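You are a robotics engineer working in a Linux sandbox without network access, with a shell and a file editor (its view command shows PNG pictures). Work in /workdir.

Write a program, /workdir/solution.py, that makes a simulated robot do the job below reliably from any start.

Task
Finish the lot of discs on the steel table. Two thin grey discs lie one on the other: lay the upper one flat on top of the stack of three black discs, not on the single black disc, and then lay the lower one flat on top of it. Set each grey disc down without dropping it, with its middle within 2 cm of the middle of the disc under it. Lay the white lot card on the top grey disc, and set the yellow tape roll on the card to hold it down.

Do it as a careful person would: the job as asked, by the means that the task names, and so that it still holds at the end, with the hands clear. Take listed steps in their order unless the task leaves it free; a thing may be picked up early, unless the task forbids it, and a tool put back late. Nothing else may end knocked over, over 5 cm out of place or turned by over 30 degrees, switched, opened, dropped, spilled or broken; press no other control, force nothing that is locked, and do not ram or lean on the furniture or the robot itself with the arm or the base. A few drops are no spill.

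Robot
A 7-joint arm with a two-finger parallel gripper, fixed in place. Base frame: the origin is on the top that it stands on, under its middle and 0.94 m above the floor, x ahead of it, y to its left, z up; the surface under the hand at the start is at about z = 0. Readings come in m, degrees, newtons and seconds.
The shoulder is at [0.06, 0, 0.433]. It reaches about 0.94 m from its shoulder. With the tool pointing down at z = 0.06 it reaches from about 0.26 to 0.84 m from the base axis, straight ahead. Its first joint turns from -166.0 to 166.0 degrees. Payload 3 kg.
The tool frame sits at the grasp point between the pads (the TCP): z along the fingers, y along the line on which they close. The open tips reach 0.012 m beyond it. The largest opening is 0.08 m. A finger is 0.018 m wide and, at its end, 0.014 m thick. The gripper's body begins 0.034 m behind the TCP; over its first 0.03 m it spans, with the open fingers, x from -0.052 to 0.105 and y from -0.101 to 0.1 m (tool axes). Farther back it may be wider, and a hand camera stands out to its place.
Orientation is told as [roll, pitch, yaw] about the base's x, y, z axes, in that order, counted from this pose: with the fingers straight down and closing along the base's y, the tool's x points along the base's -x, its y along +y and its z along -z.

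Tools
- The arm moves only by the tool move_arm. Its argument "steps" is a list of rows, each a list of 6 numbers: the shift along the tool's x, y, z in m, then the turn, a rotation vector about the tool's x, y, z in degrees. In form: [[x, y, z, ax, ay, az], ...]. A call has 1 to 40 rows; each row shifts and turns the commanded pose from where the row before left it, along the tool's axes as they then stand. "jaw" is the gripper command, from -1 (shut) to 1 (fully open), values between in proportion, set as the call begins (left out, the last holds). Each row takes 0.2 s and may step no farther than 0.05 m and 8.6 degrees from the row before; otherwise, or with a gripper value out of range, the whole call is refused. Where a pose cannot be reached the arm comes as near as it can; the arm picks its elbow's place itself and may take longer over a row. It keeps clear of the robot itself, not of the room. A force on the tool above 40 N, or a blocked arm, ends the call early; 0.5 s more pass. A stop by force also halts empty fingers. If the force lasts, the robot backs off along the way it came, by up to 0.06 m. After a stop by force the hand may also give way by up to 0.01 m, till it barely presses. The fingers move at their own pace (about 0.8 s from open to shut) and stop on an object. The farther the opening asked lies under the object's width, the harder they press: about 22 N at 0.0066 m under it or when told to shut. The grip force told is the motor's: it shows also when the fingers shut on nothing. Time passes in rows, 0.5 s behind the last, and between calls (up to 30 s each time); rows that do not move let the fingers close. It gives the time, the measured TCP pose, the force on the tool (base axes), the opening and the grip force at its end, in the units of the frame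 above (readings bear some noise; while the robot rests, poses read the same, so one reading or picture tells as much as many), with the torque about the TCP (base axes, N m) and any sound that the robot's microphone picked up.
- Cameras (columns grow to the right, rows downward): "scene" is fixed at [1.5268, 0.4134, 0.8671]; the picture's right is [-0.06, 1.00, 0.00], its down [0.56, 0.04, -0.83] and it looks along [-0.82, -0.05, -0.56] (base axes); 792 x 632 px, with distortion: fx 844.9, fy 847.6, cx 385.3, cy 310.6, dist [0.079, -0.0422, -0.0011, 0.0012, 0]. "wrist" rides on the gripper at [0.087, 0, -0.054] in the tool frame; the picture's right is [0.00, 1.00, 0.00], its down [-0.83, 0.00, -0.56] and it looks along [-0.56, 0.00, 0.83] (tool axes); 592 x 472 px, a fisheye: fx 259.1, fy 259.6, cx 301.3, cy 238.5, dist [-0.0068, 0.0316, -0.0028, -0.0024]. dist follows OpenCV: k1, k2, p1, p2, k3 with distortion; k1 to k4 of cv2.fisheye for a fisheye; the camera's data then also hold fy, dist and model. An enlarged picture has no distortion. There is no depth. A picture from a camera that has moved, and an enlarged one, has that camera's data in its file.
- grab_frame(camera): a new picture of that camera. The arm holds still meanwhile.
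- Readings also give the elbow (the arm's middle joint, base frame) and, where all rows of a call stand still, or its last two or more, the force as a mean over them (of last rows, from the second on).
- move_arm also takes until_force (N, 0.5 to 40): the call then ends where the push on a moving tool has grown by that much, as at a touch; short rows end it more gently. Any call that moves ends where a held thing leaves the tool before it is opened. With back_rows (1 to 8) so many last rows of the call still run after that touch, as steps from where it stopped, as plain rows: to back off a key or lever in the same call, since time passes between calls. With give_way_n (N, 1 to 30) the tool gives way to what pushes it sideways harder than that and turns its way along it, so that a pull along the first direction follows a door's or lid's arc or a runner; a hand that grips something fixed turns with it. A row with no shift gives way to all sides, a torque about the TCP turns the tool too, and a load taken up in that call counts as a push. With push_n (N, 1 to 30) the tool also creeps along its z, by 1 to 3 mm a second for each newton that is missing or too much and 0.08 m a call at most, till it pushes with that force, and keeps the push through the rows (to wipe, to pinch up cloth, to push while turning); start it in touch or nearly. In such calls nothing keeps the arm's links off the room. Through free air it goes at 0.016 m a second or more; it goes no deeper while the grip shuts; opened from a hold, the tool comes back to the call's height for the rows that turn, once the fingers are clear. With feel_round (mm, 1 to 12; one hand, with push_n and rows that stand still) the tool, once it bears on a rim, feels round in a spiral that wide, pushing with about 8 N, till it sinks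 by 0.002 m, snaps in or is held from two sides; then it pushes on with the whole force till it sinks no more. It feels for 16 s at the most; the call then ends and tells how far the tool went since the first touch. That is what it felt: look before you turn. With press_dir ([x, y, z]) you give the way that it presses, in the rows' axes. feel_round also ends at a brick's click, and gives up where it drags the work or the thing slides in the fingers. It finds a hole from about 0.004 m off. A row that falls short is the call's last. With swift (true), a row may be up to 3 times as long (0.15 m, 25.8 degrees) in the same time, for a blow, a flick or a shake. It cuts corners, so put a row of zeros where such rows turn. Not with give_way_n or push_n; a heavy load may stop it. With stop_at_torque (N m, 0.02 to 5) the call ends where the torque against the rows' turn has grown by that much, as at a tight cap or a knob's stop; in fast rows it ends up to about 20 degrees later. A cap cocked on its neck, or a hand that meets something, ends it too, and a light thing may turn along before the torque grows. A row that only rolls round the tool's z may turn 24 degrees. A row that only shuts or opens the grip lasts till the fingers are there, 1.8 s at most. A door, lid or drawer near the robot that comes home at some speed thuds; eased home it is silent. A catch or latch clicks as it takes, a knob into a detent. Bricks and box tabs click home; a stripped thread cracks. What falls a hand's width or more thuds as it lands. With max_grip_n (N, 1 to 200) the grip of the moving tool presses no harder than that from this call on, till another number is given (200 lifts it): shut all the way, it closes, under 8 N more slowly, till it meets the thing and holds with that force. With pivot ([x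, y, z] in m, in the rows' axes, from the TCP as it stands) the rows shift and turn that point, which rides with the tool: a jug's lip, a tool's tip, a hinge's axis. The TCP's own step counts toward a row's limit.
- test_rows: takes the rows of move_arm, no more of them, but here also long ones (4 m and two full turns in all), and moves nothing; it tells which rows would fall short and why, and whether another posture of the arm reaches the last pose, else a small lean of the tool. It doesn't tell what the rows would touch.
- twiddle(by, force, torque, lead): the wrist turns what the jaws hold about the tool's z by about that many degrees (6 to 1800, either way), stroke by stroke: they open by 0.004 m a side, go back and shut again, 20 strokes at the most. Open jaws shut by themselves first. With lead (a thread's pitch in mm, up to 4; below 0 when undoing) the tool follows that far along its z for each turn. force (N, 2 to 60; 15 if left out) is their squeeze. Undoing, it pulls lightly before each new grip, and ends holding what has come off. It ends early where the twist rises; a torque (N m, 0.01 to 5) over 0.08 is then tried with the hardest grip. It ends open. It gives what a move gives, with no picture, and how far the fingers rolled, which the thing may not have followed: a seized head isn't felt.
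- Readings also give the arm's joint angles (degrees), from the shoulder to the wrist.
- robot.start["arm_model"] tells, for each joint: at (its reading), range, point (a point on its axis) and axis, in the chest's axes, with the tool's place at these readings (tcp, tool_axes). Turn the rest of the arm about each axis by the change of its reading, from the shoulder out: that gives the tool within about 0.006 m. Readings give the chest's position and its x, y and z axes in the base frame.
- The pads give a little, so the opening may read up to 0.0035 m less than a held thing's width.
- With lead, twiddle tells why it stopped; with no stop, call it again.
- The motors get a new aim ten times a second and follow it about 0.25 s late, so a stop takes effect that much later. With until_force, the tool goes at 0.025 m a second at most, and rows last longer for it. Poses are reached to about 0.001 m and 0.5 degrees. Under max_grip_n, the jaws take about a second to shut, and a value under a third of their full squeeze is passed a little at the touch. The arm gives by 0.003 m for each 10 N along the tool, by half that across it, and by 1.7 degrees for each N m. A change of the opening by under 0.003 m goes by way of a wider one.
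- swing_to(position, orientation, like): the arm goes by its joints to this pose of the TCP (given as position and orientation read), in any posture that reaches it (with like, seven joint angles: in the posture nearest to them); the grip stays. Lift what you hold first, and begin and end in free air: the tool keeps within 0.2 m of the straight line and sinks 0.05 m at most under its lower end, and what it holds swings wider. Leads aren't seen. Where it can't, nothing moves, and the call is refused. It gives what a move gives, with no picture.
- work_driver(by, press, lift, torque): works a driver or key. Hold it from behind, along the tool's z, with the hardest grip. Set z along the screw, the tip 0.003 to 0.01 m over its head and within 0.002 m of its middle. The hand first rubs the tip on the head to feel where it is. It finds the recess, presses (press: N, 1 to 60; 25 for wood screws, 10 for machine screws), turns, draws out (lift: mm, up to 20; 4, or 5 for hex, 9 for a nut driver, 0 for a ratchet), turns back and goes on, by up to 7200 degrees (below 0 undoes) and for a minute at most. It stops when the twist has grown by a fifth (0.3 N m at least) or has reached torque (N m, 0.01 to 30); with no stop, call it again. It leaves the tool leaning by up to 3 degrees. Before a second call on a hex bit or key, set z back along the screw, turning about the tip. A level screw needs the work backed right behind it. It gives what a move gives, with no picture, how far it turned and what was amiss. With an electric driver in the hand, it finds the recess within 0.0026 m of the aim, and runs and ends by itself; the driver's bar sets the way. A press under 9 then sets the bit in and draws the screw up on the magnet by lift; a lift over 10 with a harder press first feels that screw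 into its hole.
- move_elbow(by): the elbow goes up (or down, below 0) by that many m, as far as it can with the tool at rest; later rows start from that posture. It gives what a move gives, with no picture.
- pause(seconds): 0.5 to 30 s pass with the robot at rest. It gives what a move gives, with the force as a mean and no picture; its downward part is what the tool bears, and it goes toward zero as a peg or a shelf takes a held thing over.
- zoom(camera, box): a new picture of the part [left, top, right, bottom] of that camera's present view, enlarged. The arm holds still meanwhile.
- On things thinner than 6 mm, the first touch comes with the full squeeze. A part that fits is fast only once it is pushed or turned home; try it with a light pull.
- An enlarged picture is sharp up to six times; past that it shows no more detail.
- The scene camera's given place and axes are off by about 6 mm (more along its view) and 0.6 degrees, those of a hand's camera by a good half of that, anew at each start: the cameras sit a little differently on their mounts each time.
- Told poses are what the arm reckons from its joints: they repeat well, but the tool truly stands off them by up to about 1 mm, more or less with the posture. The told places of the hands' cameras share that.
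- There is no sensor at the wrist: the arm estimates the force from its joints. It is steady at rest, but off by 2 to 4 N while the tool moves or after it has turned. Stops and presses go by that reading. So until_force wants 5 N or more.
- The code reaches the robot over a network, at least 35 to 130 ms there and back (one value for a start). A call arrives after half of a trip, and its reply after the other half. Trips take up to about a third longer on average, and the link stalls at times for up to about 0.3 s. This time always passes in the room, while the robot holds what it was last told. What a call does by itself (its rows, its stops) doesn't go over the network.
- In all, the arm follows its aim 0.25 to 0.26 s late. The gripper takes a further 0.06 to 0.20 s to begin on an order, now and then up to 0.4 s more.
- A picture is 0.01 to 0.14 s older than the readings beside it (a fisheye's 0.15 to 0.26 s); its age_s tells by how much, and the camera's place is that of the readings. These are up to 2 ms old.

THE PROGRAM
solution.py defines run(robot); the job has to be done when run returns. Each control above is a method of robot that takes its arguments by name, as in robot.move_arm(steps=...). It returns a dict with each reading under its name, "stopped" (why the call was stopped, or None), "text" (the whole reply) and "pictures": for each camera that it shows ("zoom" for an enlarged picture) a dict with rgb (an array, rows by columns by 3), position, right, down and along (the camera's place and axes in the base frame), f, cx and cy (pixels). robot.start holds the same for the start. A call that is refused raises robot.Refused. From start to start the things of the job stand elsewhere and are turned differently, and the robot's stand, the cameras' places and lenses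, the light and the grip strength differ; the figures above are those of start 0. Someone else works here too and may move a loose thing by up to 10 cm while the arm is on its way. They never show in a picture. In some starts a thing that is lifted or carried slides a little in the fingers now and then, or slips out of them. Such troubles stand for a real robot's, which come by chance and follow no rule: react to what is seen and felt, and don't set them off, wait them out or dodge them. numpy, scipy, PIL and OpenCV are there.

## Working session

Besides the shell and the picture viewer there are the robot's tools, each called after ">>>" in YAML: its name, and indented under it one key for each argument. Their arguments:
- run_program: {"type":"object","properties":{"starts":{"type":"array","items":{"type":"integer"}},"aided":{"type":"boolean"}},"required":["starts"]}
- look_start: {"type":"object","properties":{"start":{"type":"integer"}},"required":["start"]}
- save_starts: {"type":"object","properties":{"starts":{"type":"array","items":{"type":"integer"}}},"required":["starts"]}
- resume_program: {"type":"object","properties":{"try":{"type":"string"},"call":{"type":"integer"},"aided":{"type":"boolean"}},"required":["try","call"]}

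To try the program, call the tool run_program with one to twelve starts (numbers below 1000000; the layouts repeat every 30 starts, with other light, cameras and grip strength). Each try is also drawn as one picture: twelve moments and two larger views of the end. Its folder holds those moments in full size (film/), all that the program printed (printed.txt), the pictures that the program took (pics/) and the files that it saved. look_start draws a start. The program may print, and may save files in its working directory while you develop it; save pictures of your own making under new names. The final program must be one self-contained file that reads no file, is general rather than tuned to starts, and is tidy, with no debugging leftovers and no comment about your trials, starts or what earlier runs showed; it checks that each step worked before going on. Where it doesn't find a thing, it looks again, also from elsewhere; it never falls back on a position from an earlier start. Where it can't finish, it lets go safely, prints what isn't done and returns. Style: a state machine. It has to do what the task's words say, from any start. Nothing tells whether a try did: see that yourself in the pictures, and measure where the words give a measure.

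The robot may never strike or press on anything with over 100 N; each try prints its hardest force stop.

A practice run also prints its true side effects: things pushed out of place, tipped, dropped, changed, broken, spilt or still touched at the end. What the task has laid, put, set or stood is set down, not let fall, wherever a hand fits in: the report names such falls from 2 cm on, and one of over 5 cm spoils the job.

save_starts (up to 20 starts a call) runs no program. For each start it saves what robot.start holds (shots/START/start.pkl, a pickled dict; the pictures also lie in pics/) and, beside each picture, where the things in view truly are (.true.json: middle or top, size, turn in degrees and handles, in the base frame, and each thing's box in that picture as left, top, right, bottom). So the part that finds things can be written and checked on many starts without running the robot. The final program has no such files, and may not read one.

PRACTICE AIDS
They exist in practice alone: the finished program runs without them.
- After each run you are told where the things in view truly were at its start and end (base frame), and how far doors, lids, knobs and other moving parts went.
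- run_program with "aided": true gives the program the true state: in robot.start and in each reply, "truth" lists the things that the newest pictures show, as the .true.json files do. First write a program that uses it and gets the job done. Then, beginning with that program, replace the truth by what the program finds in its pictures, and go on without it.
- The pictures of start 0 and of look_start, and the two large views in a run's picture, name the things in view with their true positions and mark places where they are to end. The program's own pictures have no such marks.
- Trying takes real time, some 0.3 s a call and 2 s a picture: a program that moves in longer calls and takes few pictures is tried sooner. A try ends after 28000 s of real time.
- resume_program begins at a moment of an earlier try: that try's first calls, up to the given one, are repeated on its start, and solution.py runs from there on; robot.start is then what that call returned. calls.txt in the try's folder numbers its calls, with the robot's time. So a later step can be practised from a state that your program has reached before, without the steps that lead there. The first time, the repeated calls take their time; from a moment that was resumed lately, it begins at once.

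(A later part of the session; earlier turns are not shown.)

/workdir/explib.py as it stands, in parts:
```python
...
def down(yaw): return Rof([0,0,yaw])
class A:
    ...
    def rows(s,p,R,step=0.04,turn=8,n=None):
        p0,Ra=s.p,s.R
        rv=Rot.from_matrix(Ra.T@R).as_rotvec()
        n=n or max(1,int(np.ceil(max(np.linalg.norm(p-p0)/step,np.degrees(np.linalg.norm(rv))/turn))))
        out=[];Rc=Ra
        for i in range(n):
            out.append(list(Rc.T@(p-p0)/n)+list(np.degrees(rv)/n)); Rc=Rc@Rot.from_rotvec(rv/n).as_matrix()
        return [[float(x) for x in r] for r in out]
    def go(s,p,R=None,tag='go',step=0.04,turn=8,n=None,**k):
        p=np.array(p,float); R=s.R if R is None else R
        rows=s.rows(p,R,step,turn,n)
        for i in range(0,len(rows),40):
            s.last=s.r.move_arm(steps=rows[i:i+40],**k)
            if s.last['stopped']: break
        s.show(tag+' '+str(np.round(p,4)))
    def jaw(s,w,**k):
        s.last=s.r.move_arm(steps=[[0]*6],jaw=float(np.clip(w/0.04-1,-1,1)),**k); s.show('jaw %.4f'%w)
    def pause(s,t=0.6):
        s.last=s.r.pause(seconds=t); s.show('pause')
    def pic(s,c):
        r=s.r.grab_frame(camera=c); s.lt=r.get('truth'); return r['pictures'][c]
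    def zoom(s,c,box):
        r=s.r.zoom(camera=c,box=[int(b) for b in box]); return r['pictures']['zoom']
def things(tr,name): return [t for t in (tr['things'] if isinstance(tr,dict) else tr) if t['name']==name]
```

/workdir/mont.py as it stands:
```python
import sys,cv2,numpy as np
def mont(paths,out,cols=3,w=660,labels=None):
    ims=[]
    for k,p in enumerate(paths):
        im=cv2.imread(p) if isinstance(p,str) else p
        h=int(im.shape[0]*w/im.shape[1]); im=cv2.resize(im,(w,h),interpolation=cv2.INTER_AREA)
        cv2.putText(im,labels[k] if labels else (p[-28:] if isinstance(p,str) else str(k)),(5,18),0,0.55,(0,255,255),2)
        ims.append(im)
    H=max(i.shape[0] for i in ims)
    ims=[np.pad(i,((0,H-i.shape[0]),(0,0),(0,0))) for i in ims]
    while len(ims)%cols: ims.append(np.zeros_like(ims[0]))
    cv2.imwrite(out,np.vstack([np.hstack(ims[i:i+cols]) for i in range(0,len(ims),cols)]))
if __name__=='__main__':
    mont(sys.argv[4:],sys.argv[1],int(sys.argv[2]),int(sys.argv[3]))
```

View /workdir/v/a.png

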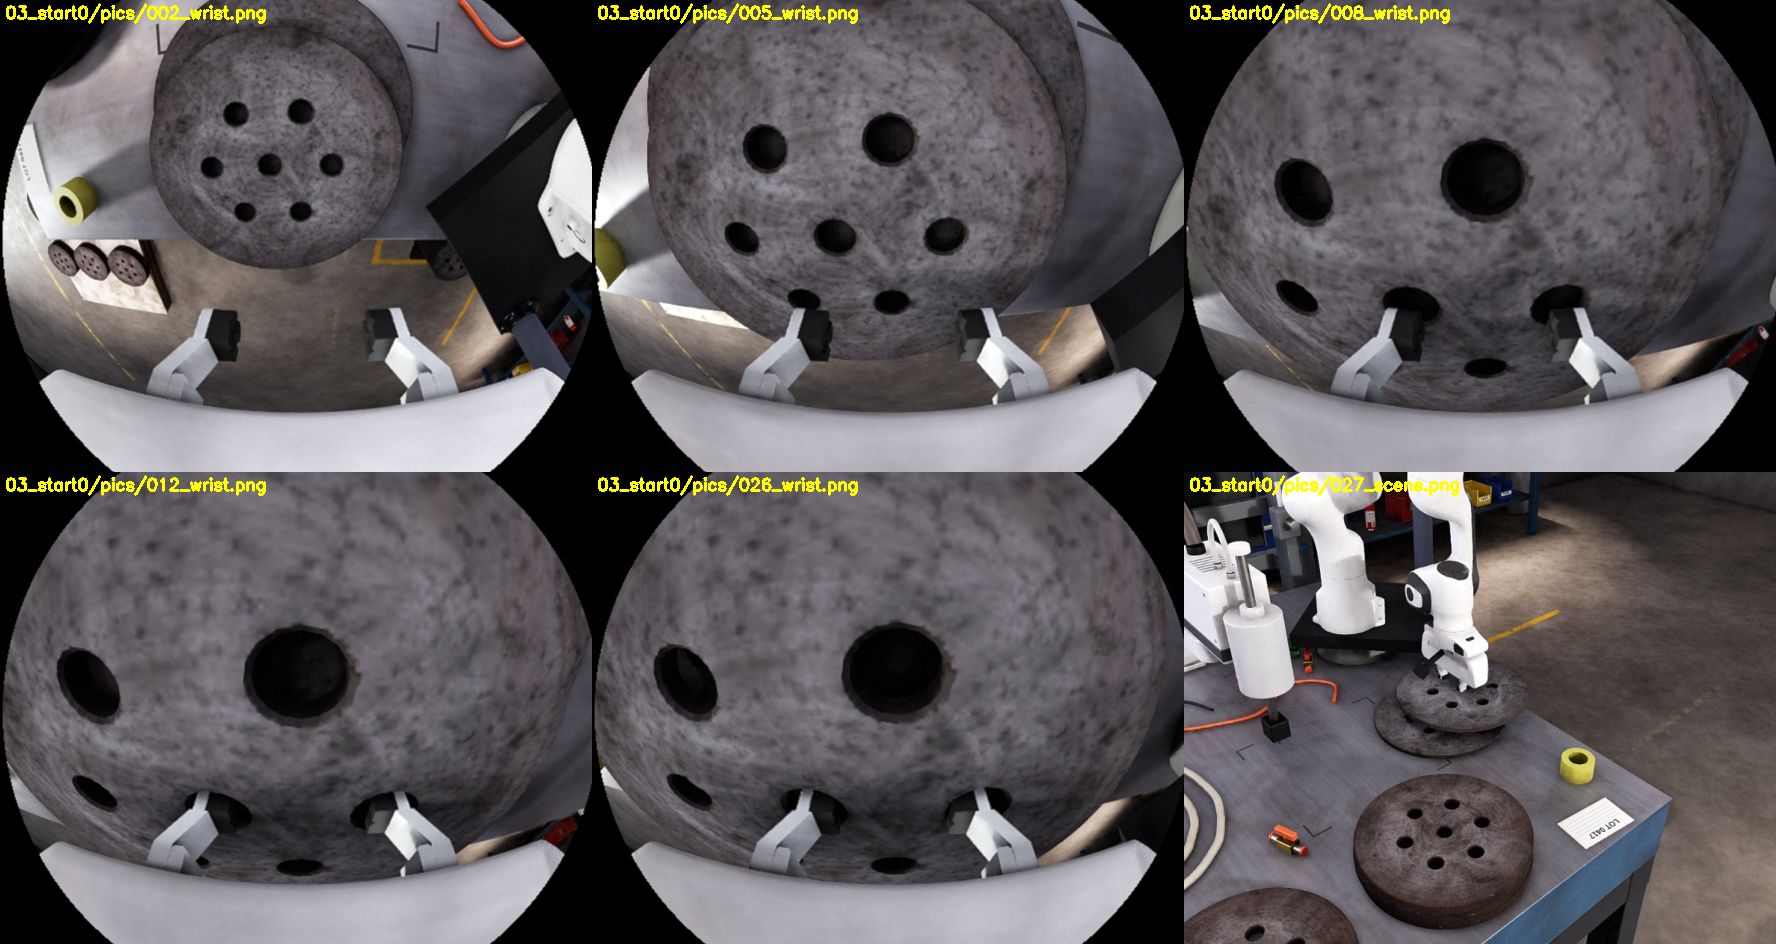

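View /workdir/v/sc18.png

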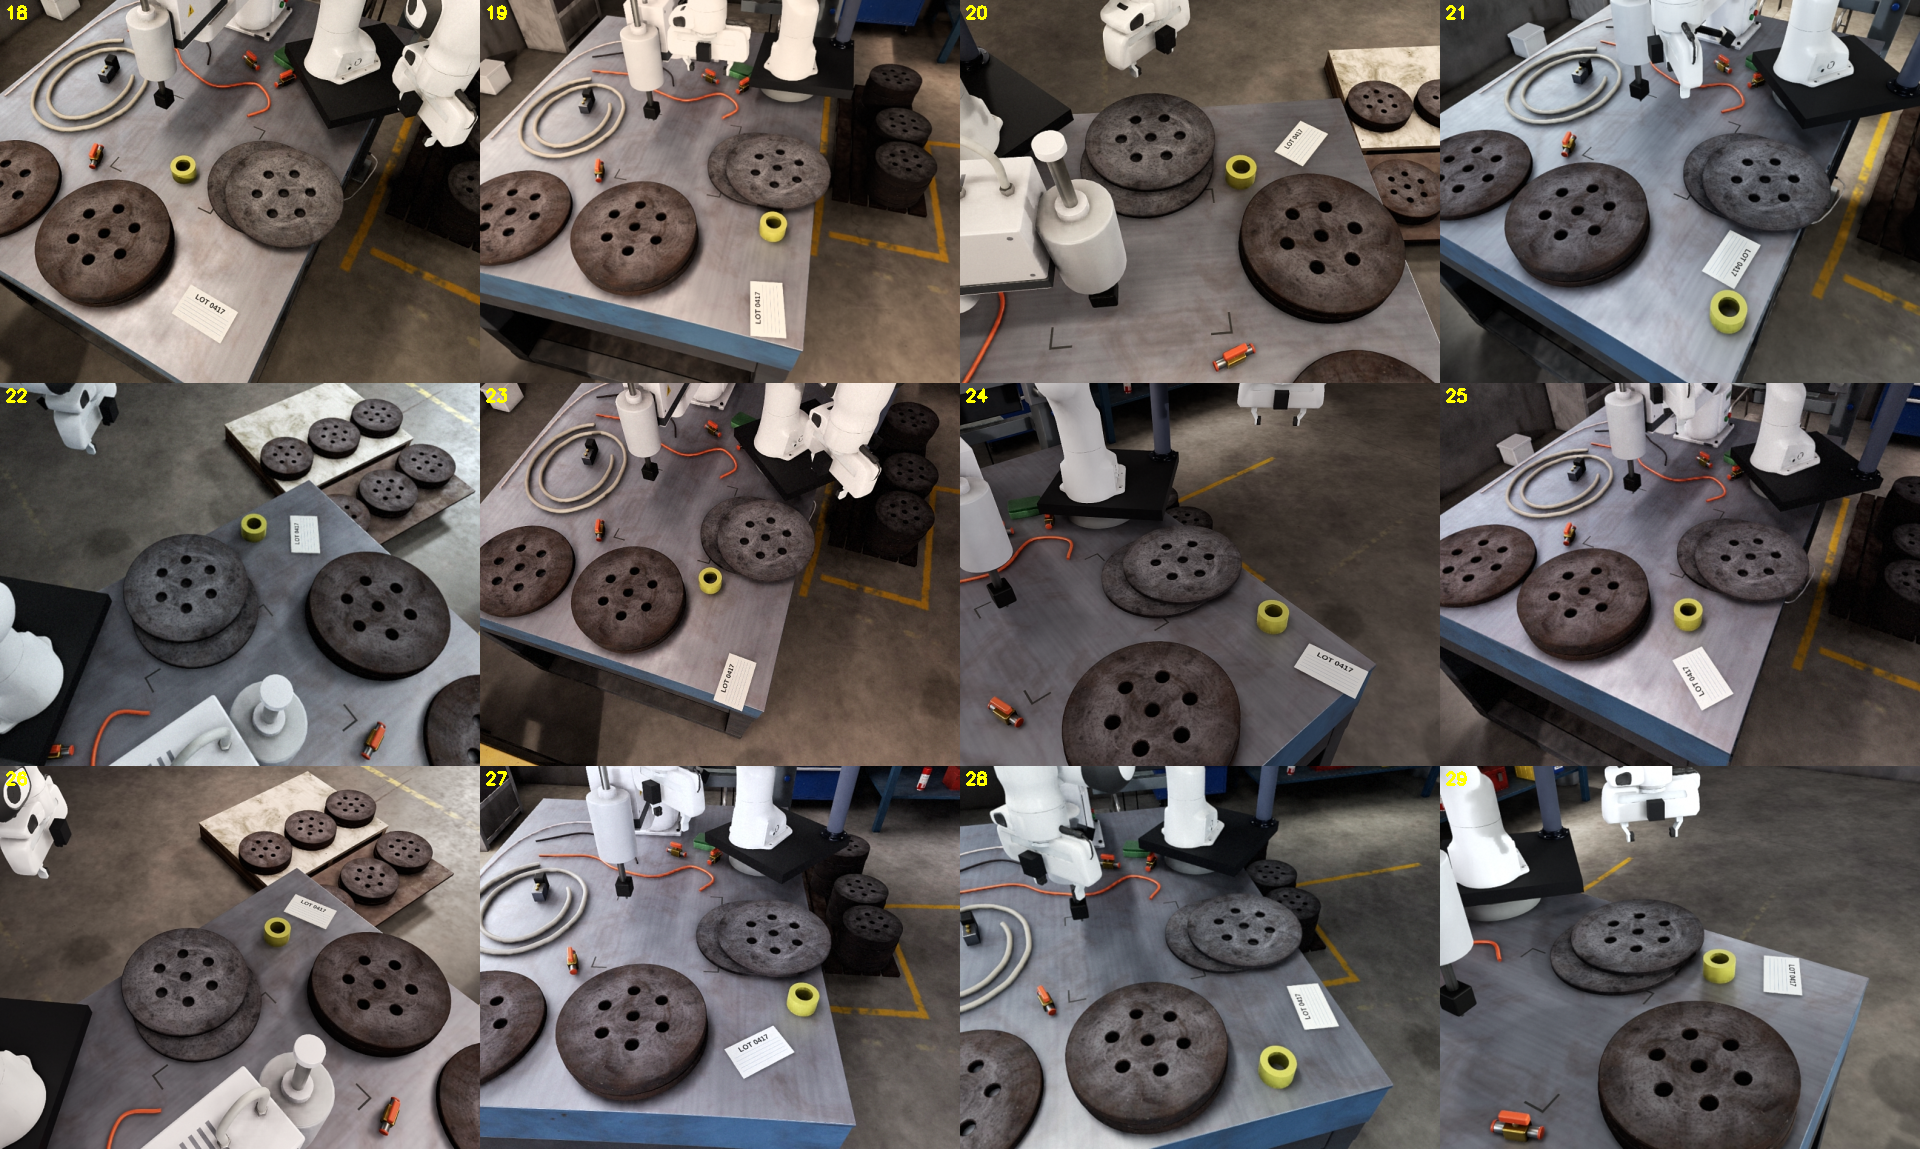

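```bash
cd /workdir; cat > e2.py <<'E'
def run(robot):
    a=A(robot)
    d=things(robot.start['truth'],'index card')[0]
    c=np.array(d['centre']); yaw=d['yaw']
    R=down(yaw)
    def tc():
        print([ (t['centre'],t['size'],t['yaw'],t['tilt'],t['foot_top_z']) for t in things(a.lt,'index card')])
    def zs():
        s=robot.start['pictures']['scene']; v=a.p-s['position']; z=v@s['along']
        u=s['f']*(v@s['right'])/z+s['cx']; w=s['f']*(v@s['down'])/z+s['cy']
        a.zoom('scene',[u-90,w-80,u+90,w+64])
    a.go([c[0],c[1],0.2],R,jaw=1); a.pic('wrist')
    a.go([c[0],c[1],0.06],R); a.pic('wrist')
    a.go([c[0],c[1],0.025],R); a.pic('wrist')
    a.go([c[0],c[1],0.005],R,until_force=6,step=0.004); a.pause(); a.pic('wrist'); tc()
    a.jaw(0.074); a.pause(); a.pic('wrist'); tc()
    a.jaw(0.068); a.pause(); a.pic('wrist'); tc(); zs()
    a.go(a.p+[0,0,0.03],R,step=0.01); a.pause(); a.pic('wrist'); tc(); zs()
    a.jaw(0.055); a.pause(); a.pic('wrist'); tc(); zs()
    a.go([c[0],c[1],0.005],R,until_force=6,step=0.004); a.pause()
    a.jaw(0.08); a.go([c[0],c[1],0.1],R); a.pic('wrist'); tc()
E
cat explib.py e2.py > solution.py
```

```text
(no output)
```

>>> run_program:
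  starts: [4]
  aided: true

```text
start 4: the program ran to its end; ended at 24 s after 29 calls; force stops 1, the hardest at 40 N; side effects: none; picture: runs/004_start4/film.png
truly, at the start (base frame, m): thin grey disc middle [0.29, 0.318, 0.02], turned -135.0 degrees; black disc middle [0.746, 0.322, 0.05], turned -125.0 degrees; thin grey disc middle [0.325, 0.269, 0.007], turned -135.0 degrees; index card middle [0.527, 0.558, 0.001], turned 40.0 degrees; tape roll middle [0.491, 0.426, 0.02], turned -84.0 degrees
truly, at the end (base frame, m): thin grey disc middle [0.29, 0.318, 0.02], turned -135.0 degrees; black disc middle [0.746, 0.322, 0.05], turned -125.0 degrees; thin grey disc middle [0.325, 0.269, 0.007], turned -135.0 degrees; index card middle [0.528, 0.558, 0.001], turned 40.0 degrees; tape roll middle [0.491, 0.426, 0.02], turned -84.0 degrees; black disc middle [0.744, 0.324, 0.01], turned -127.0 degrees; black disc middle [0.746, 0.319, 0.03], turned -125.0 degrees
-0.03, 0.31, 0.04] op 0.0756 g 6.2 q [47.7, 71.2, 3.2, 68.2, -4.6, 40.6, 12.3]   []
pause t 10.1 p [0.5268, 0.557, 0.0123] o [0.0, -0.1, 39.9] F [1.0, -0.6, -0.8] T [-0.01, 0.3, 0.04] op 0.0756 g 6.3 q [47.7, 71.2, 3.2, 68.2, -4.6, 40.6, 12.3]   []
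[([0.527, 0.557, 0.001], [0.127, 0.076, 0.002], 40.0, 0, [0.0, 0.003])]
jaw 0.0680 t 11.5 p [0.5268, 0.557, 0.0123] o [0.0, -0.1, 39.9] F [1.1, -0.4, -1.1] T [-0.03, 0.33, 0.05] op 0.0748 g 33.9 q [47.7, 71.2, 3.2, 68.2, -4.6, 40.6, 12.3]   []
pause t 12.7 p [0.5268, 0.557, 0.0123] o [0.0, -0.1, 39.9] F [1.3, -0.6, -0.9] T [0.01, 0.33, 0.04] op 0.0748 g 33.7 q [47.7, 71.2, 3.2, 68.2, -4.6, 40.6, 12.3]   []
[([0.527, 0.557, 0.001], [0.127, 0.076, 0.002], 40.0, 0, [0.0, 0.003])]
go [0.5268 0.557  0.0423] t 14.3 p [0.5263, 0.5568, 0.0424] o [0.0, -0.1, 39.9] F [1.0, -1.4, -4.2] T [0.03, 0.14, -0.09] op 0.0748 g 33.8 q [47.5, 66.5, 3.3, 72.3, -4.7, 41.2, 12.5]   []
pause t 15.5 p [0.5263, 0.5569, 0.0424] o [0.0, -0.1, 39.9] F [1.3, -1.3, -3.7] T [0.01, 0.15, -0.07] op 0.0748 g 33.3 q [47.5, 66.5, 3.3, 72.2, -4.6, 41.2, 12.5]   []
[([0.527, 0.557, 0.031], [0.127, 0.076, 0.002], 40.0, 0, [0.03, 0.033])]
jaw 0.0550 t 16.6 p [0.5263, 0.5569, 0.0424] o [0.0, -0.1, 39.9] F [1.0, -1.3, -3.5] T [-0.01, 0.13, -0.07] op 0.0748 g 34.5 q [47.5, 66.5, 3.3, 72.2, -4.6, 41.2, 12.5]   []
pause t 17.8 p [0.5263, 0.5569, 0.0424] o [0.0, -0.1, 39.9] F [1.1, -1.3, -3.4] T [-0.02, 0.16, -0.07] op 0.0748 g 34.4 q [47.5, 66.5, 3.3, 72.2, -4.6, 41.2, 12.5]   []
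[([0.527, 0.557, 0.031], [0.127, 0.076, 0.002], 40.0, 0, [0.03, 0.033])]
go [0.527 0.558 0.005] t 20.6 p [0.5275, 0.5575, 0.0124] o [0.0, -0.1, 39.9] F [-1.7, 1.0, 1.8] T [0.0, -0.12, 0.07] op 0.0748 g 34.2 q [47.6, 71.4, 3.2, 67.8, -4.7, 40.9, 12.4] STOP stopped in row 10: the force on the tool changed by as much as was asked; the commanded pose now lies on the row's line, as far along as the tool got []
pause t 21.9 p [0.5275, 0.5577, 0.0124] o [0.0, -0.1, 39.9] F [-1.2, 0.5, 2.1] T [0.06, -0.11, 0.03] op 0.0748 g 33.5 q [47.6, 71.5, 3.3, 67.7, -4.7, 40.8, 12.4]   []
jaw 0.0800 t 22.9 p [0.5275, 0.5577, 0.0124] o [0.0, -0.1, 39.9] F [-1.1, 0.5, 2.2] T [0.04, -0.12, 0.03] op 0.08 g 0.1 q [47.6, 71.5, 3.3, 67.7, -4.7, 40.8, 12.3]   []
go [0.527 0.558 0.1  ] t 24.2 p [0.5272, 0.5577, 0.0996] o [0.0, -0.1, 39.9] F [-0.1, 0.2, 2.3] T [0.04, 0.04, 0.06] op 0.08 g 0.1 q [47.1, 59.0, 3.8, 77.1, -4.7, 43.9, 12.5]   []
[([0.528, 0.558, 0.001], [0.127, 0.076, 0.002], 40.0, 0, [0.0, 0.002])]
```

```bash
cd /workdir; head -9 runs/004_start4/printed.txt | cut -c1-330; ls runs/004_start4/pics/*.png; python3 mont.py v/a.png 3 592 $(ls runs/004_start4/pics/*.png | sed -n '3,6p;8,9p')
```

```text
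go [0.527 0.558 0.2  ] t 2.1 p [0.5272, 0.5577, 0.1996] o [0.2, 0.0, 39.8] F [-3.2, -0.3, -0.5] T [0.08, -0.51, 0.01] op 0.08 g 0.0 q [47.0, 47.8, 3.9, 81.4, -3.5, 51.0, 12.1]   []
go [0.527 0.558 0.06 ] t 3.8 p [0.527, 0.5579, 0.0604] o [-0.3, 0.1, 40.3] F [-1.0, -0.2, -1.5] T [0.22, -0.2, 0.15] op 0.08 g 0.1 q [47.7, 64.4, 3.2, 73.3, -4.7, 42.6, 12.2]   []
go [0.527 0.558 0.025] t 4.8 p [0.5275, 0.5592, 0.0263] o [0.2, 0.1, 40.0] F [-1.4, 0.3, 0.6] T [0.1, -0.37, 0.11] op 0.08 g 0.2 q [47.6, 69.6, 3.4, 68.9, -4.5, 41.6, 12.2]   []
go [0.527 0.558 0.005] t 6.5 p [0.5268, 0.5569, 0.0123] o [0.0, -0.1, 39.9] F [1.2, -0.2, -0.8] T [-0.02, 0.31, 0.03] op 0.08 g 0.1 q [47.7, 71.2, 3.2, 68.2, -4.6, 40.6, 12.3] STOP stopped in row 5: the force on the tool passed its limit at 40 N (the readings are from after the stop); the commanded pose is now the measured one [
pause t 7.7 p [0.5268, 0.557, 0.0123] o [0.0, -0.1, 39.9] F [0.9, -0.4, -0.9] T [-0.02, 0.32, 0.02] op 0.08 g 0.1 q [47.7, 71.2, 3.2, 68.2, -4.6, 40.6, 12.4]   []
[([0.527, 0.558, 0.001], [0.127, 0.076, 0.002], 40.0, 0, [0.0, 0.002])]
jaw 0.0740 t 8.8 p [0.5268, 0.557, 0.0123] o [0.0, -0.1, 39.9] F [1.2, -0.4, -0.9] T [-0.03, 0.31, 0.04] op 0.0756 g 6.2 q [47.7, 71.2, 3.2, 68.2, -4.6, 40.6, 12.3]   []
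pause t 10.1 p [0.5268, 0.557, 0.0123] o [0.0, -0.1, 39.9] F [1.0, -0.6, -0.8] T [-0.01, 0.3, 0.04] op 0.0756 g 6.3 q [47.7, 71.2, 3.2, 68.2, -4.6, 40.6, 12.3]   []
[([0.527, 0.557, 0.001], [0.127, 0.076, 0.002], 40.0, 0, [0.0, 0.003])]
runs/004_start4/pics/000_scene.png
runs/004_start4/pics/000_wrist.png
runs/004_start4/pics/002_wrist.png
runs/004_start4/pics/004_wrist.png
runs/004_start4/pics/006_wrist.png
runs/004_start4/pics/010_wrist.png
runs/004_start4/pics/013_wrist.png
runs/004_start4/pics/017_wrist.png
runs/004_start4/pics/018_zoom.png
runs/004_start4/pics/021_wrist.png
runs/004_start4/pics/022_zoom.png
runs/004_start4/pics/026_wrist.png
runs/004_start4/pics/027_zoom.png
runs/004_start4/pics/033_wrist.png
```

View /workdir/v/a.png

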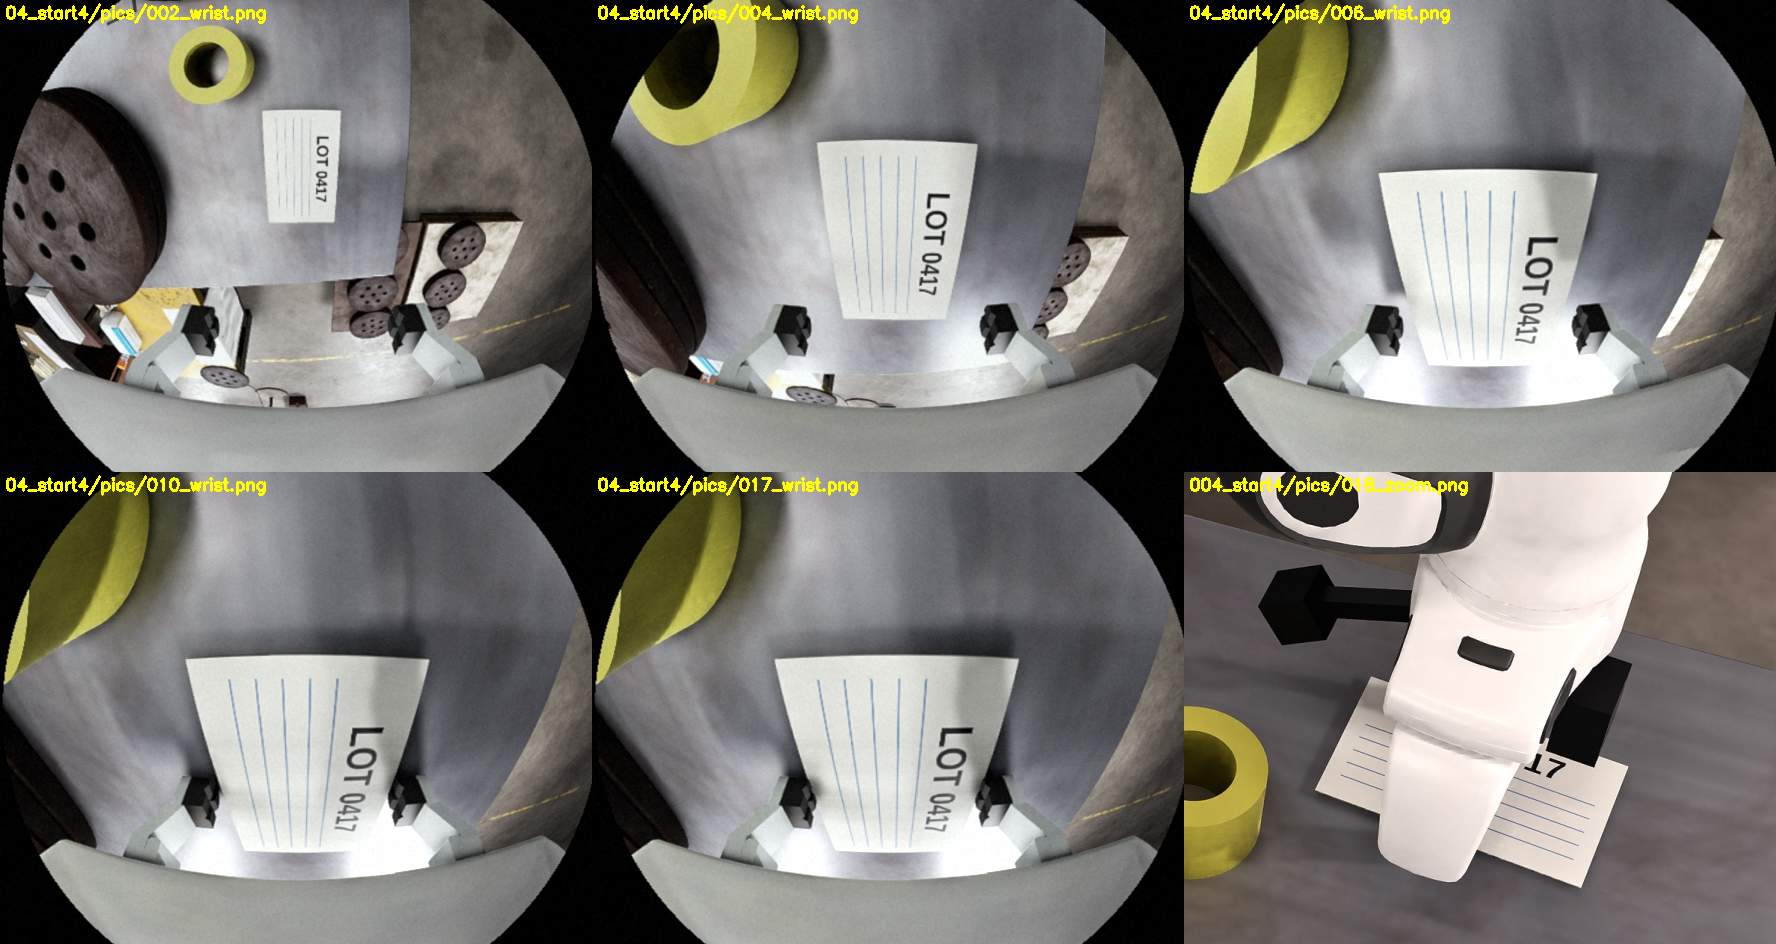

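```bash
cd /workdir; cat >> explib.py <<'E'
SH=np.array([0.06,0,0.433])
def lean(az,tilt,rel):
    t=np.array([np.sin(np.radians(az)),-np.cos(np.radians(az)),0])
    return Rot.from_rotvec(t*np.radians(tilt)).as_matrix()@down(az+rel)
def stretch(p,R):
    z=R[:,2]; w=np.array(p)-0.2071*z-SH
    h=w@z; r=np.linalg.norm(w-h*z)
    return np.hypot(h,r-0.088)
def zs(a,dz=0.03,w=110):
    s=a.r.start['pictures']['scene']; v=a.p+[0,0,dz]-s['position']; z=v@s['along']
    u=s['f']*(v@s['right'])/z+s['cx']; ww=s['f']*(v@s['down'])/z+s['cy']
    H,W=s['rgb'].shape[:2]
    return a.zoom('scene',[max(u-w,0),max(ww-w*.8,0),min(u+w,W),min(ww+w*.8,H)])
E
cat > e3.py <<'E'
def run(robot):
    a=A(robot)
    d=things(robot.start['truth'],'index card')[0]
    c=np.array(d['centre'])
    def tc():
        a.pic('wrist'); print([ (t['centre'],t['yaw'],t['tilt']) for t in things(a.lt,'index card')])
    a.go([0.62,0.0,0.25],down(0),jaw=-1)
    a.go([0.70,0.05,0.15],down(90)); zs(a,0.06)
    a.go([0.70,0.05,0.15],down(180)); zs(a,0.06)
    for tilt in (25,30,35,40):
        for r in (0.80,0.81,0.82,0.83,0.84):
            R=lean(7,tilt,180); p=SH*[1,1,0]+[r*np.cos(.122),r*np.sin(.122),0.016]
            t=robot.test_rows(steps=a.rows(p,R,n=1))
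            print(tilt,r,round(stretch(p,R),4),t['text'][:150].replace('\n',' '))
    R=lean(7,35,180); z=R[:,2]
    tip=np.array([0.882,0.098,0.002])
    p=tip-0.012*z+0.009*R[:,0]
    print(p,stretch(p,R))
    a.go(p+[0,0,0.05],R); tc()
    a.go(p+[0,0,0.008],R); zs(a,0.02,70)
    a.go(p+[0,0,-0.006],R,until_force=6,step=0.001); a.pause(); tc(); zs(a,0.02,70)
    a.go(a.p+[0,0,-0.001],R); a.pause()
    for k in range(4):
        a.go(a.p+[-0.03,-0.005,0],R,step=0.005); tc()
    a.go(a.p+[0,0,0.05],R); tc()
E
cat explib.py e3.py > solution.py
```

```text
(no output)
```

>>> run_program:
  starts: [1]
  aided: true

```text
start 1: the program ran to its end; ended at 32 s after 45 calls; force stops 0; side effects: none; picture: runs/005_start1/film.png
truly, at the start (base frame, m): thin grey disc middle [0.48, 0.02, 0.02], turned -180.0 degrees; black disc middle [0.805, -0.3, 0.05], turned -170.0 degrees; thin grey disc middle [0.47, -0.04, 0.007], turned 180.0 degrees; index card middle [0.919, 0.061, 0.001], turned -72.0 degrees; tape roll middle [0.815, -0.044, 0.02], turned 178.0 degrees; marker quill middle [0.395, -0.4, 0.223], slid to -0.0 (shut 0.0, open 0.055); marker head middle [0.268, -0.4, 0.304], turned to 0.0 degrees (shut -100.0, open 100.0); air valve middle [0.61, -0.5, 0.023], turned -160.0 degrees; black disc middle [0.804, -0.302, 0.03], turned -170.0 degrees; black disc middle [0.805, -0.297, 0.01], turned -172.0 degrees
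truly, at the end (base frame, m): thin grey disc middle [0.48, 0.02, 0.02], turned -180.0 degrees; black disc middle [0.805, -0.3, 0.05], turned -170.0 degrees; thin grey disc middle [0.47, -0.04, 0.007], turned 180.0 degrees; index card middle [0.811, 0.058, 0.001], turned -50.0 degrees; tape roll middle [0.812, -0.047, 0.02], turned -180.0 degrees; black disc middle [0.805, -0.297, 0.01], turned -172.0 degrees; black disc middle [0.804, -0.302, 0.03], turned -170.0 degrees
truly, parts that move: marker quill slides from 0 (shut) to 55 (open) mm: -0 at the start, -0 to -0 on the way, -0 at the end; marker head turns from -100 (shut) to 100 (open) degrees: 0 at the start, 0 to 0 on the way, 0 at the end
.8824858  0.09805965 0.01699201] 0.7031634140203039
go [0.8825 0.0981 0.067 ] t 13.4 p [0.8826, 0.0978, 0.0682] o [-0.1, 34.8, -173.2] F [-0.8, 2.8, 1.6] T [-0.29, 0.13, -0.16] op 0.0 g 30.7 q [-13.0, 82.6, 28.7, 56.9, -65.0, 16.2, -144.9]   []
[([0.919, 0.061, 0.001], -72.0, 0)]
go [0.8825 0.0981 0.025 ] t 14.7 p [0.8827, 0.0976, 0.0236] o [0.1, 35.2, -173.0] F [-2.1, 3.5, 4.2] T [-0.54, 0.15, -0.04] op 0.0 g 30.9 q [-10.4, 91.5, 29.0, 46.6, -63.0, 15.6, -149.0]   []
go [0.8825 0.0981 0.011 ] t 17.8 p [0.8835, 0.0975, 0.0175] o [0.1, 35.3, -173.1] F [0.7, -1.0, 0.5] T [0.11, 0.3, 0.07] op 0.0 g 30.5 q [-9.9, 93.2, 29.4, 44.4, -62.3, 15.8, -150.4] STOP stopped in row 11: the force on the tool changed by as much as was asked; the commanded pose now lies on the row's line, as far along as the tool got []
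pause t 19.1 p [0.8825, 0.0977, 0.0178] o [0.2, 35.3, -173.0] F [2.6, -0.8, -1.2] T [0.22, 0.4, 0.03] op 0.0 g 31.3 q [-10.0, 92.8, 29.1, 45.0, -62.6, 15.6, -149.8]   []
[([0.919, 0.061, 0.001], -72.0, 0)]
go [0.8825 0.0977 0.0168] t 20.3 p [0.8828, 0.0979, 0.0177] o [-0.1, 34.9, -173.2] F [5.4, 0.1, 0.9] T [0.2, 0.55, 0.02] op 0.0 g 30.9 q [-10.1, 93.0, 29.7, 44.8, -62.0, 16.2, -150.8]   []
pause t 21.6 p [0.8827, 0.0978, 0.0176] o [-0.1, 34.9, -173.2] F [4.4, 0.6, 0.3] T [0.15, 0.46, -0.03] op 0.0 g 31.5 q [-10.1, 93.0, 29.7, 44.8, -62.0, 16.2, -150.8]   []
go [0.8527 0.0928 0.0176] t 23.6 p [0.8524, 0.0922, 0.0176] o [-0.1, 35.1, -172.8] F [2.3, 2.3, 1.6] T [0.29, 0.06, -0.2] op 0.0 g 30.6 q [-11.4, 84.1, 21.4, 59.2, -68.9, 8.9, -136.7]   []
[([0.89, 0.056, 0.001], -71.0, 0)]
go [0.8224 0.0872 0.0176] t 26.2 p [0.8218, 0.0869, 0.0176] o [0.0, 35.1, -173.1] F [0.2, 1.2, 2.7] T [0.36, 0.03, -0.09] op 0.0 g 31.1 q [-8.4, 77.3, 11.8, 68.2, -76.0, 2.4, -120.9]   []
[([0.859, 0.051, 0.001], -72.0, 0)]
go [0.7918 0.0819 0.0176] t 28.4 p [0.7923, 0.0815, 0.0176] o [0.0, 35.2, -173.1] F [3.1, 1.3, 1.1] T [0.31, 0.13, -0.31] op 0.0 g 31.1 q [-1.7, 72.9, -0.2, 72.5, -87.2, -5.1, -99.8]   []
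[([0.837, 0.054, 0.001], -60.0, 0)]
go [0.7623 0.0765 0.0176] t 30.6 p [0.7624, 0.0766, 0.0173] o [-0.2, 34.8, -172.8] F [3.5, 1.6, 1.5] T [0.29, 0.17, -0.2] op 0.0 g 31.1 q [-5.1, 69.9, 4.6, 74.6, -116.9, -3.1, -74.4]   []
[([0.811, 0.058, 0.001], -50.0, 0)]
go [0.7624 0.0766 0.0673] t 31.8 p [0.7616, 0.0765, 0.0668] o [0.0, 35.0, -173.2] F [2.5, 0.9, -1.0] T [0.14, 0.15, 0.01] op 0.0 g 30.9 q [-2.4, 62.0, 0.8, 81.5, -112.5, -4.9, -75.0]   []
[([0.811, 0.058, 0.001], -50.0, 0)]
```

```bash
cd /workdir; sed -n '1,24p' runs/005_start1/printed.txt | cut -c1-200; python3 mont.py v/a.png 3 592 $(ls runs/005_start1/pics/*zoom.png) $(ls runs/005_start1/pics/*wrist.png | sed -n '2,3p')
```

```text
go [0.62 0.   0.25] t 2.2 p [0.6203, 0.001, 0.2494] o [-0.3, 0.1, -0.1] F [0.9, 1.0, -0.6] T [-0.35, 0.13, 0.12] op 0.0 g 31.0 q [-17.1, 18.2, 17.2, 124.9, -9.0, 38.2, 6.5]   []
go [0.7  0.05 0.15] t 5.3 p [0.6997, 0.0496, 0.1506] o [-0.1, 0.0, 90.3] F [-2.2, 1.9, 1.7] T [-0.39, -0.14, 0.1] op 0.0 g 30.5 q [-22.0, 44.3, 27.9, 103.9, -31.0, 39.4, -66.7]   []
go [0.7  0.05 0.15] t 8.5 p [0.7003, 0.0502, 0.1497] o [-0.2, -0.2, -180.0] F [0.2, 1.3, 1.2] T [-0.15, -0.1, 0.04] op 0.0 g 31.2 q [-34.4, 51.6, 42.8, 101.9, -47.1, 46.4, -147.9]   []
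25 0.8 0.6866 every row is in reach
25 0.81 0.6958 every row is in reach
25 0.82 0.705 every row is in reach
25 0.83 0.7143 every row is in reach
25 0.84 0.7236 would fall short: row 1 (row 1: joint 2 at its end (1 is at the shoulder); short by 0.006 m and 1.0 degrees; no clear posture reaches the last pose fr
30 0.8 0.6812 every row is in reach
30 0.81 0.6903 every row is in reach
30 0.82 0.6995 every row is in reach
30 0.83 0.7086 every row is in reach
30 0.84 0.7178 every row is in reach
35 0.8 0.678 every row is in reach
35 0.81 0.687 every row is in reach
35 0.82 0.6961 every row is in reach
35 0.83 0.7051 every row is in reach
35 0.84 0.7142 every row is in reach
40 0.8 0.6772 every row is in reach
40 0.81 0.686 every row is in reach
40 0.82 0.6949 every row is in reach
40 0.83 0.7038 every row is in reach
40 0.84 0.7128 every row is in reach
[0.8824858  0.09805965 0.01699201] 0.7031634140203039
```

View /workdir/v/a.png

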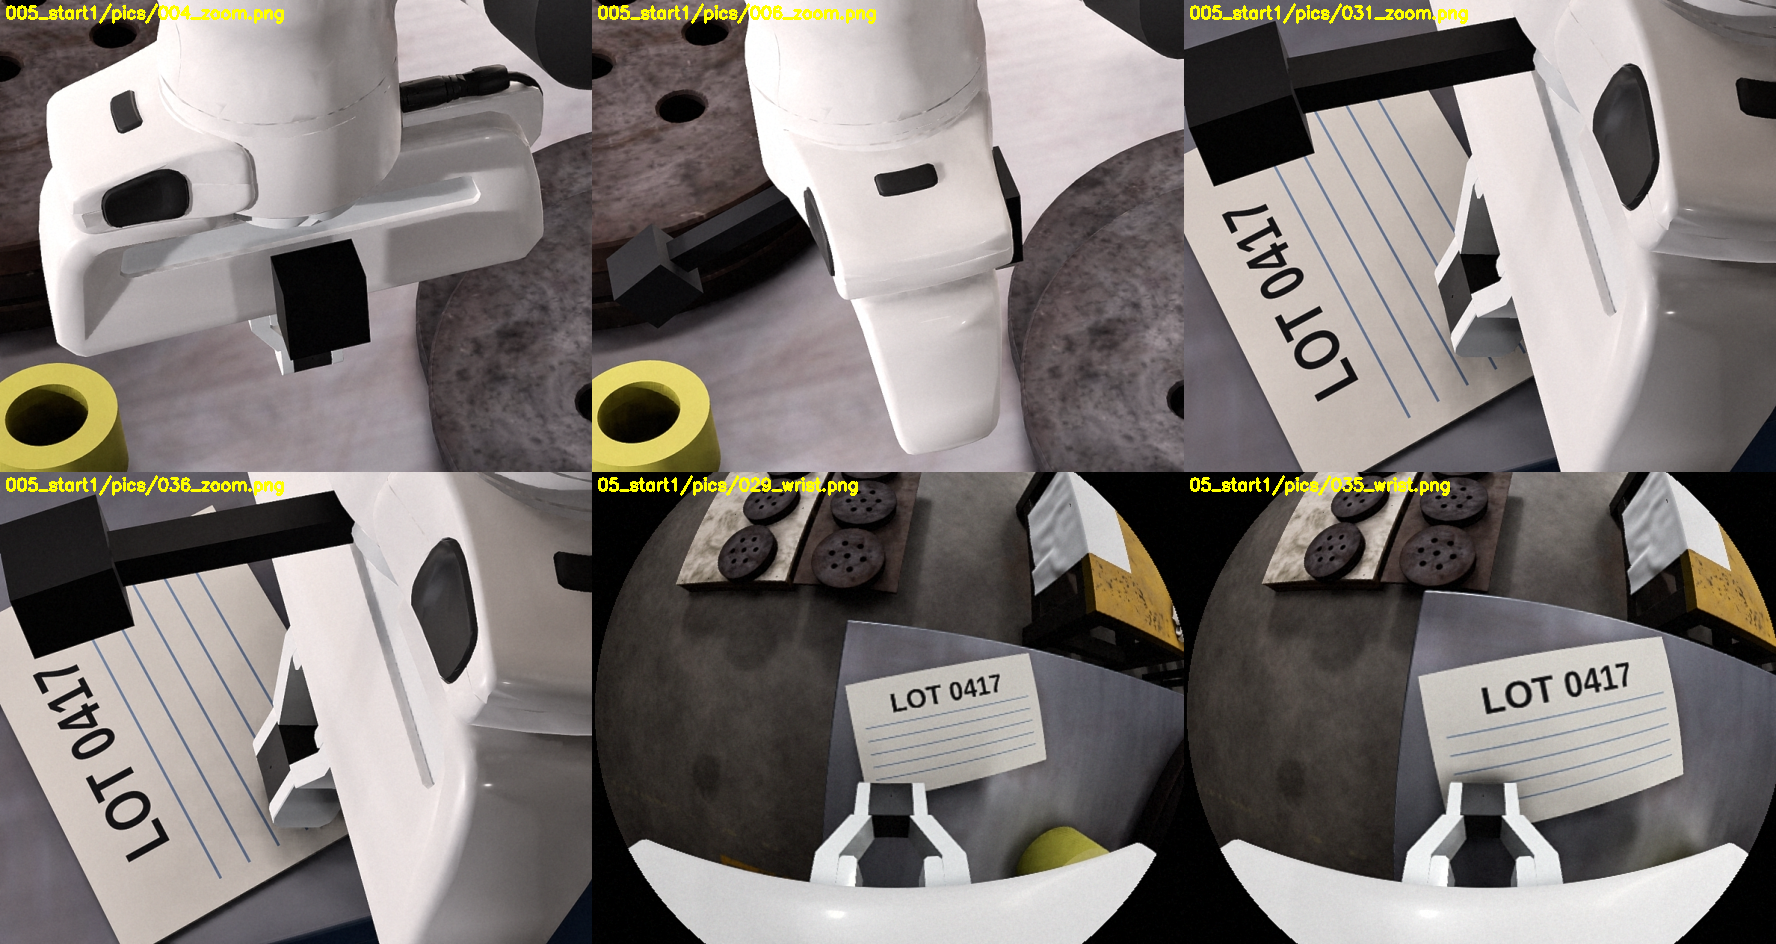

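```bash
cd /workdir; cat > e4.py <<'E'
def run(robot):
    a=A(robot)
    def show(tag):
        l=a.last; print(tag[:34],'t',l['t'],l['position'],l['orientation'],'F',l['contact_force'],'op',l['opening'],'g',l['grasp_force'],'q3',l['joint angles'][2],(l['stopped'] or '')[:90], [x for x in l['text'].split('\n') if 'sound' in x or 'heard' in x])
    a.show=show
    known={}
    def tr(cam='wrist'):
        a.pic(cam); upd(a.lt)
    def upd(T):
        for n in ('thin grey disc','index card','tape roll','black disc'):
            if things(T,n): known[n]=things(T,n)
        print('   T',[(t['name'][:6],t['centre'],t['yaw'],t['tilt']) for t in T if t['name'] in known])
    upd(robot.start['truth'])
    az=lambda p: np.degrees(np.arctan2(p[1],p[0]-0.06))
    U=lambda d: np.array([np.cos(np.radians(d)),np.sin(np.radians(d)),0])
    wrap=lambda d:(d+180)%360-180
    st=np.array(max(known['black disc'],key=lambda t:t['centre'][2])['centre']); top=0.06
    g0=np.array(known['thin grey disc'][0]['centre'])
    r0=np.hypot(a.p[0]-.06,a.p[1]); a.go(SH*[1,1,0]+r0*U(az(g0))+[0,0,a.p[2]],down(0))
    for k in range(2):
        pick=lambda: max([t for t in known['thin grey disc'] if np.linalg.norm(np.array(t['centre'])[:2]-st[:2])>0.1],key=lambda t:t['centre'][2])
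        for rep in range(2):
            d=pick(); c=np.array(d['centre']); want=az(c)+180
            ang=want+((d['yaw']-want+30)%60-30); g=c+0.035*U(ang); R=down(ang-90); zt=d['foot_top_z'][1]
            a.go([g[0],g[1],0.2 if rep==0 else zt+0.02],R,jaw=0.4)
            if rep==0: tr()
        tr()
        a.go([g[0],g[1],zt+0.003],R,until_force=8,step=0.003)
        a.go([g[0],g[1],zt-0.004],R,until_force=6,step=0.001)
        a.jaw(0)
        a.go(a.p+[0,0,0.02],R,step=0.005)
        zc=top+0.013+0.015
        a.go([g[0],g[1],zc],R,step=0.01); tr('scene')
        e=st+0.035*U(az(st)+180); Re=down(az(st)+90)
        a.go([e[0],e[1],zc],Re,step=0.015); tr('scene')
        a.go([e[0],e[1],top],Re,step=0.002,until_force=19)
        a.jaw(0.056); a.go(a.p+[0,0,0.06],Re); top+=0.013; tr()
    for name in ('index card','tape roll'):
        d=known[name][0]; c=np.array(d['centre'])
        a.go([a.p[0],a.p[1],0.17]); 
        if stretch(c+[0,0,0.011],down(0))>0.712: print('too far',name); continue
        for rep in range(2):
            d=known[name][0]; c=np.array(d['centre'])
            yaw=az(c)+(d['yaw']-az(c)+90)%180-90 if name=='index card' else az(st-c+[.06,0,0])
            if name=='tape roll': yaw=az(c)+wrap(yaw-az(c))
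            R=down(yaw)
            a.go([c[0],c[1],0.17 if rep==0 else 0.065 if name=='tape roll' else 0.02],R,jaw=1); tr()
        if name=='index card': a.go([c[0],c[1],0.005],R,until_force=6,step=0.001)
        else: a.go([c[0],c[1],0.033],R,until_force=8,step=0.005)
        z0=a.p[2]; a.jaw(0)
        a.go([c[0],c[1],top+0.015+z0],R,step=0.01); tr()
        e=st+0.02*U(az(st)+180); Re=down(az(st))
        a.go([e[0],e[1],top+0.015+z0],Re,step=0.015); tr()
        a.go([e[0],e[1],top+z0-0.005],Re,step=0.001,until_force=6)
        a.jaw(0.08); a.go(a.p+[0,0,0.06],Re); tr()
E
cat explib.py e4.py > solution.py
```

```text
(no output)
```

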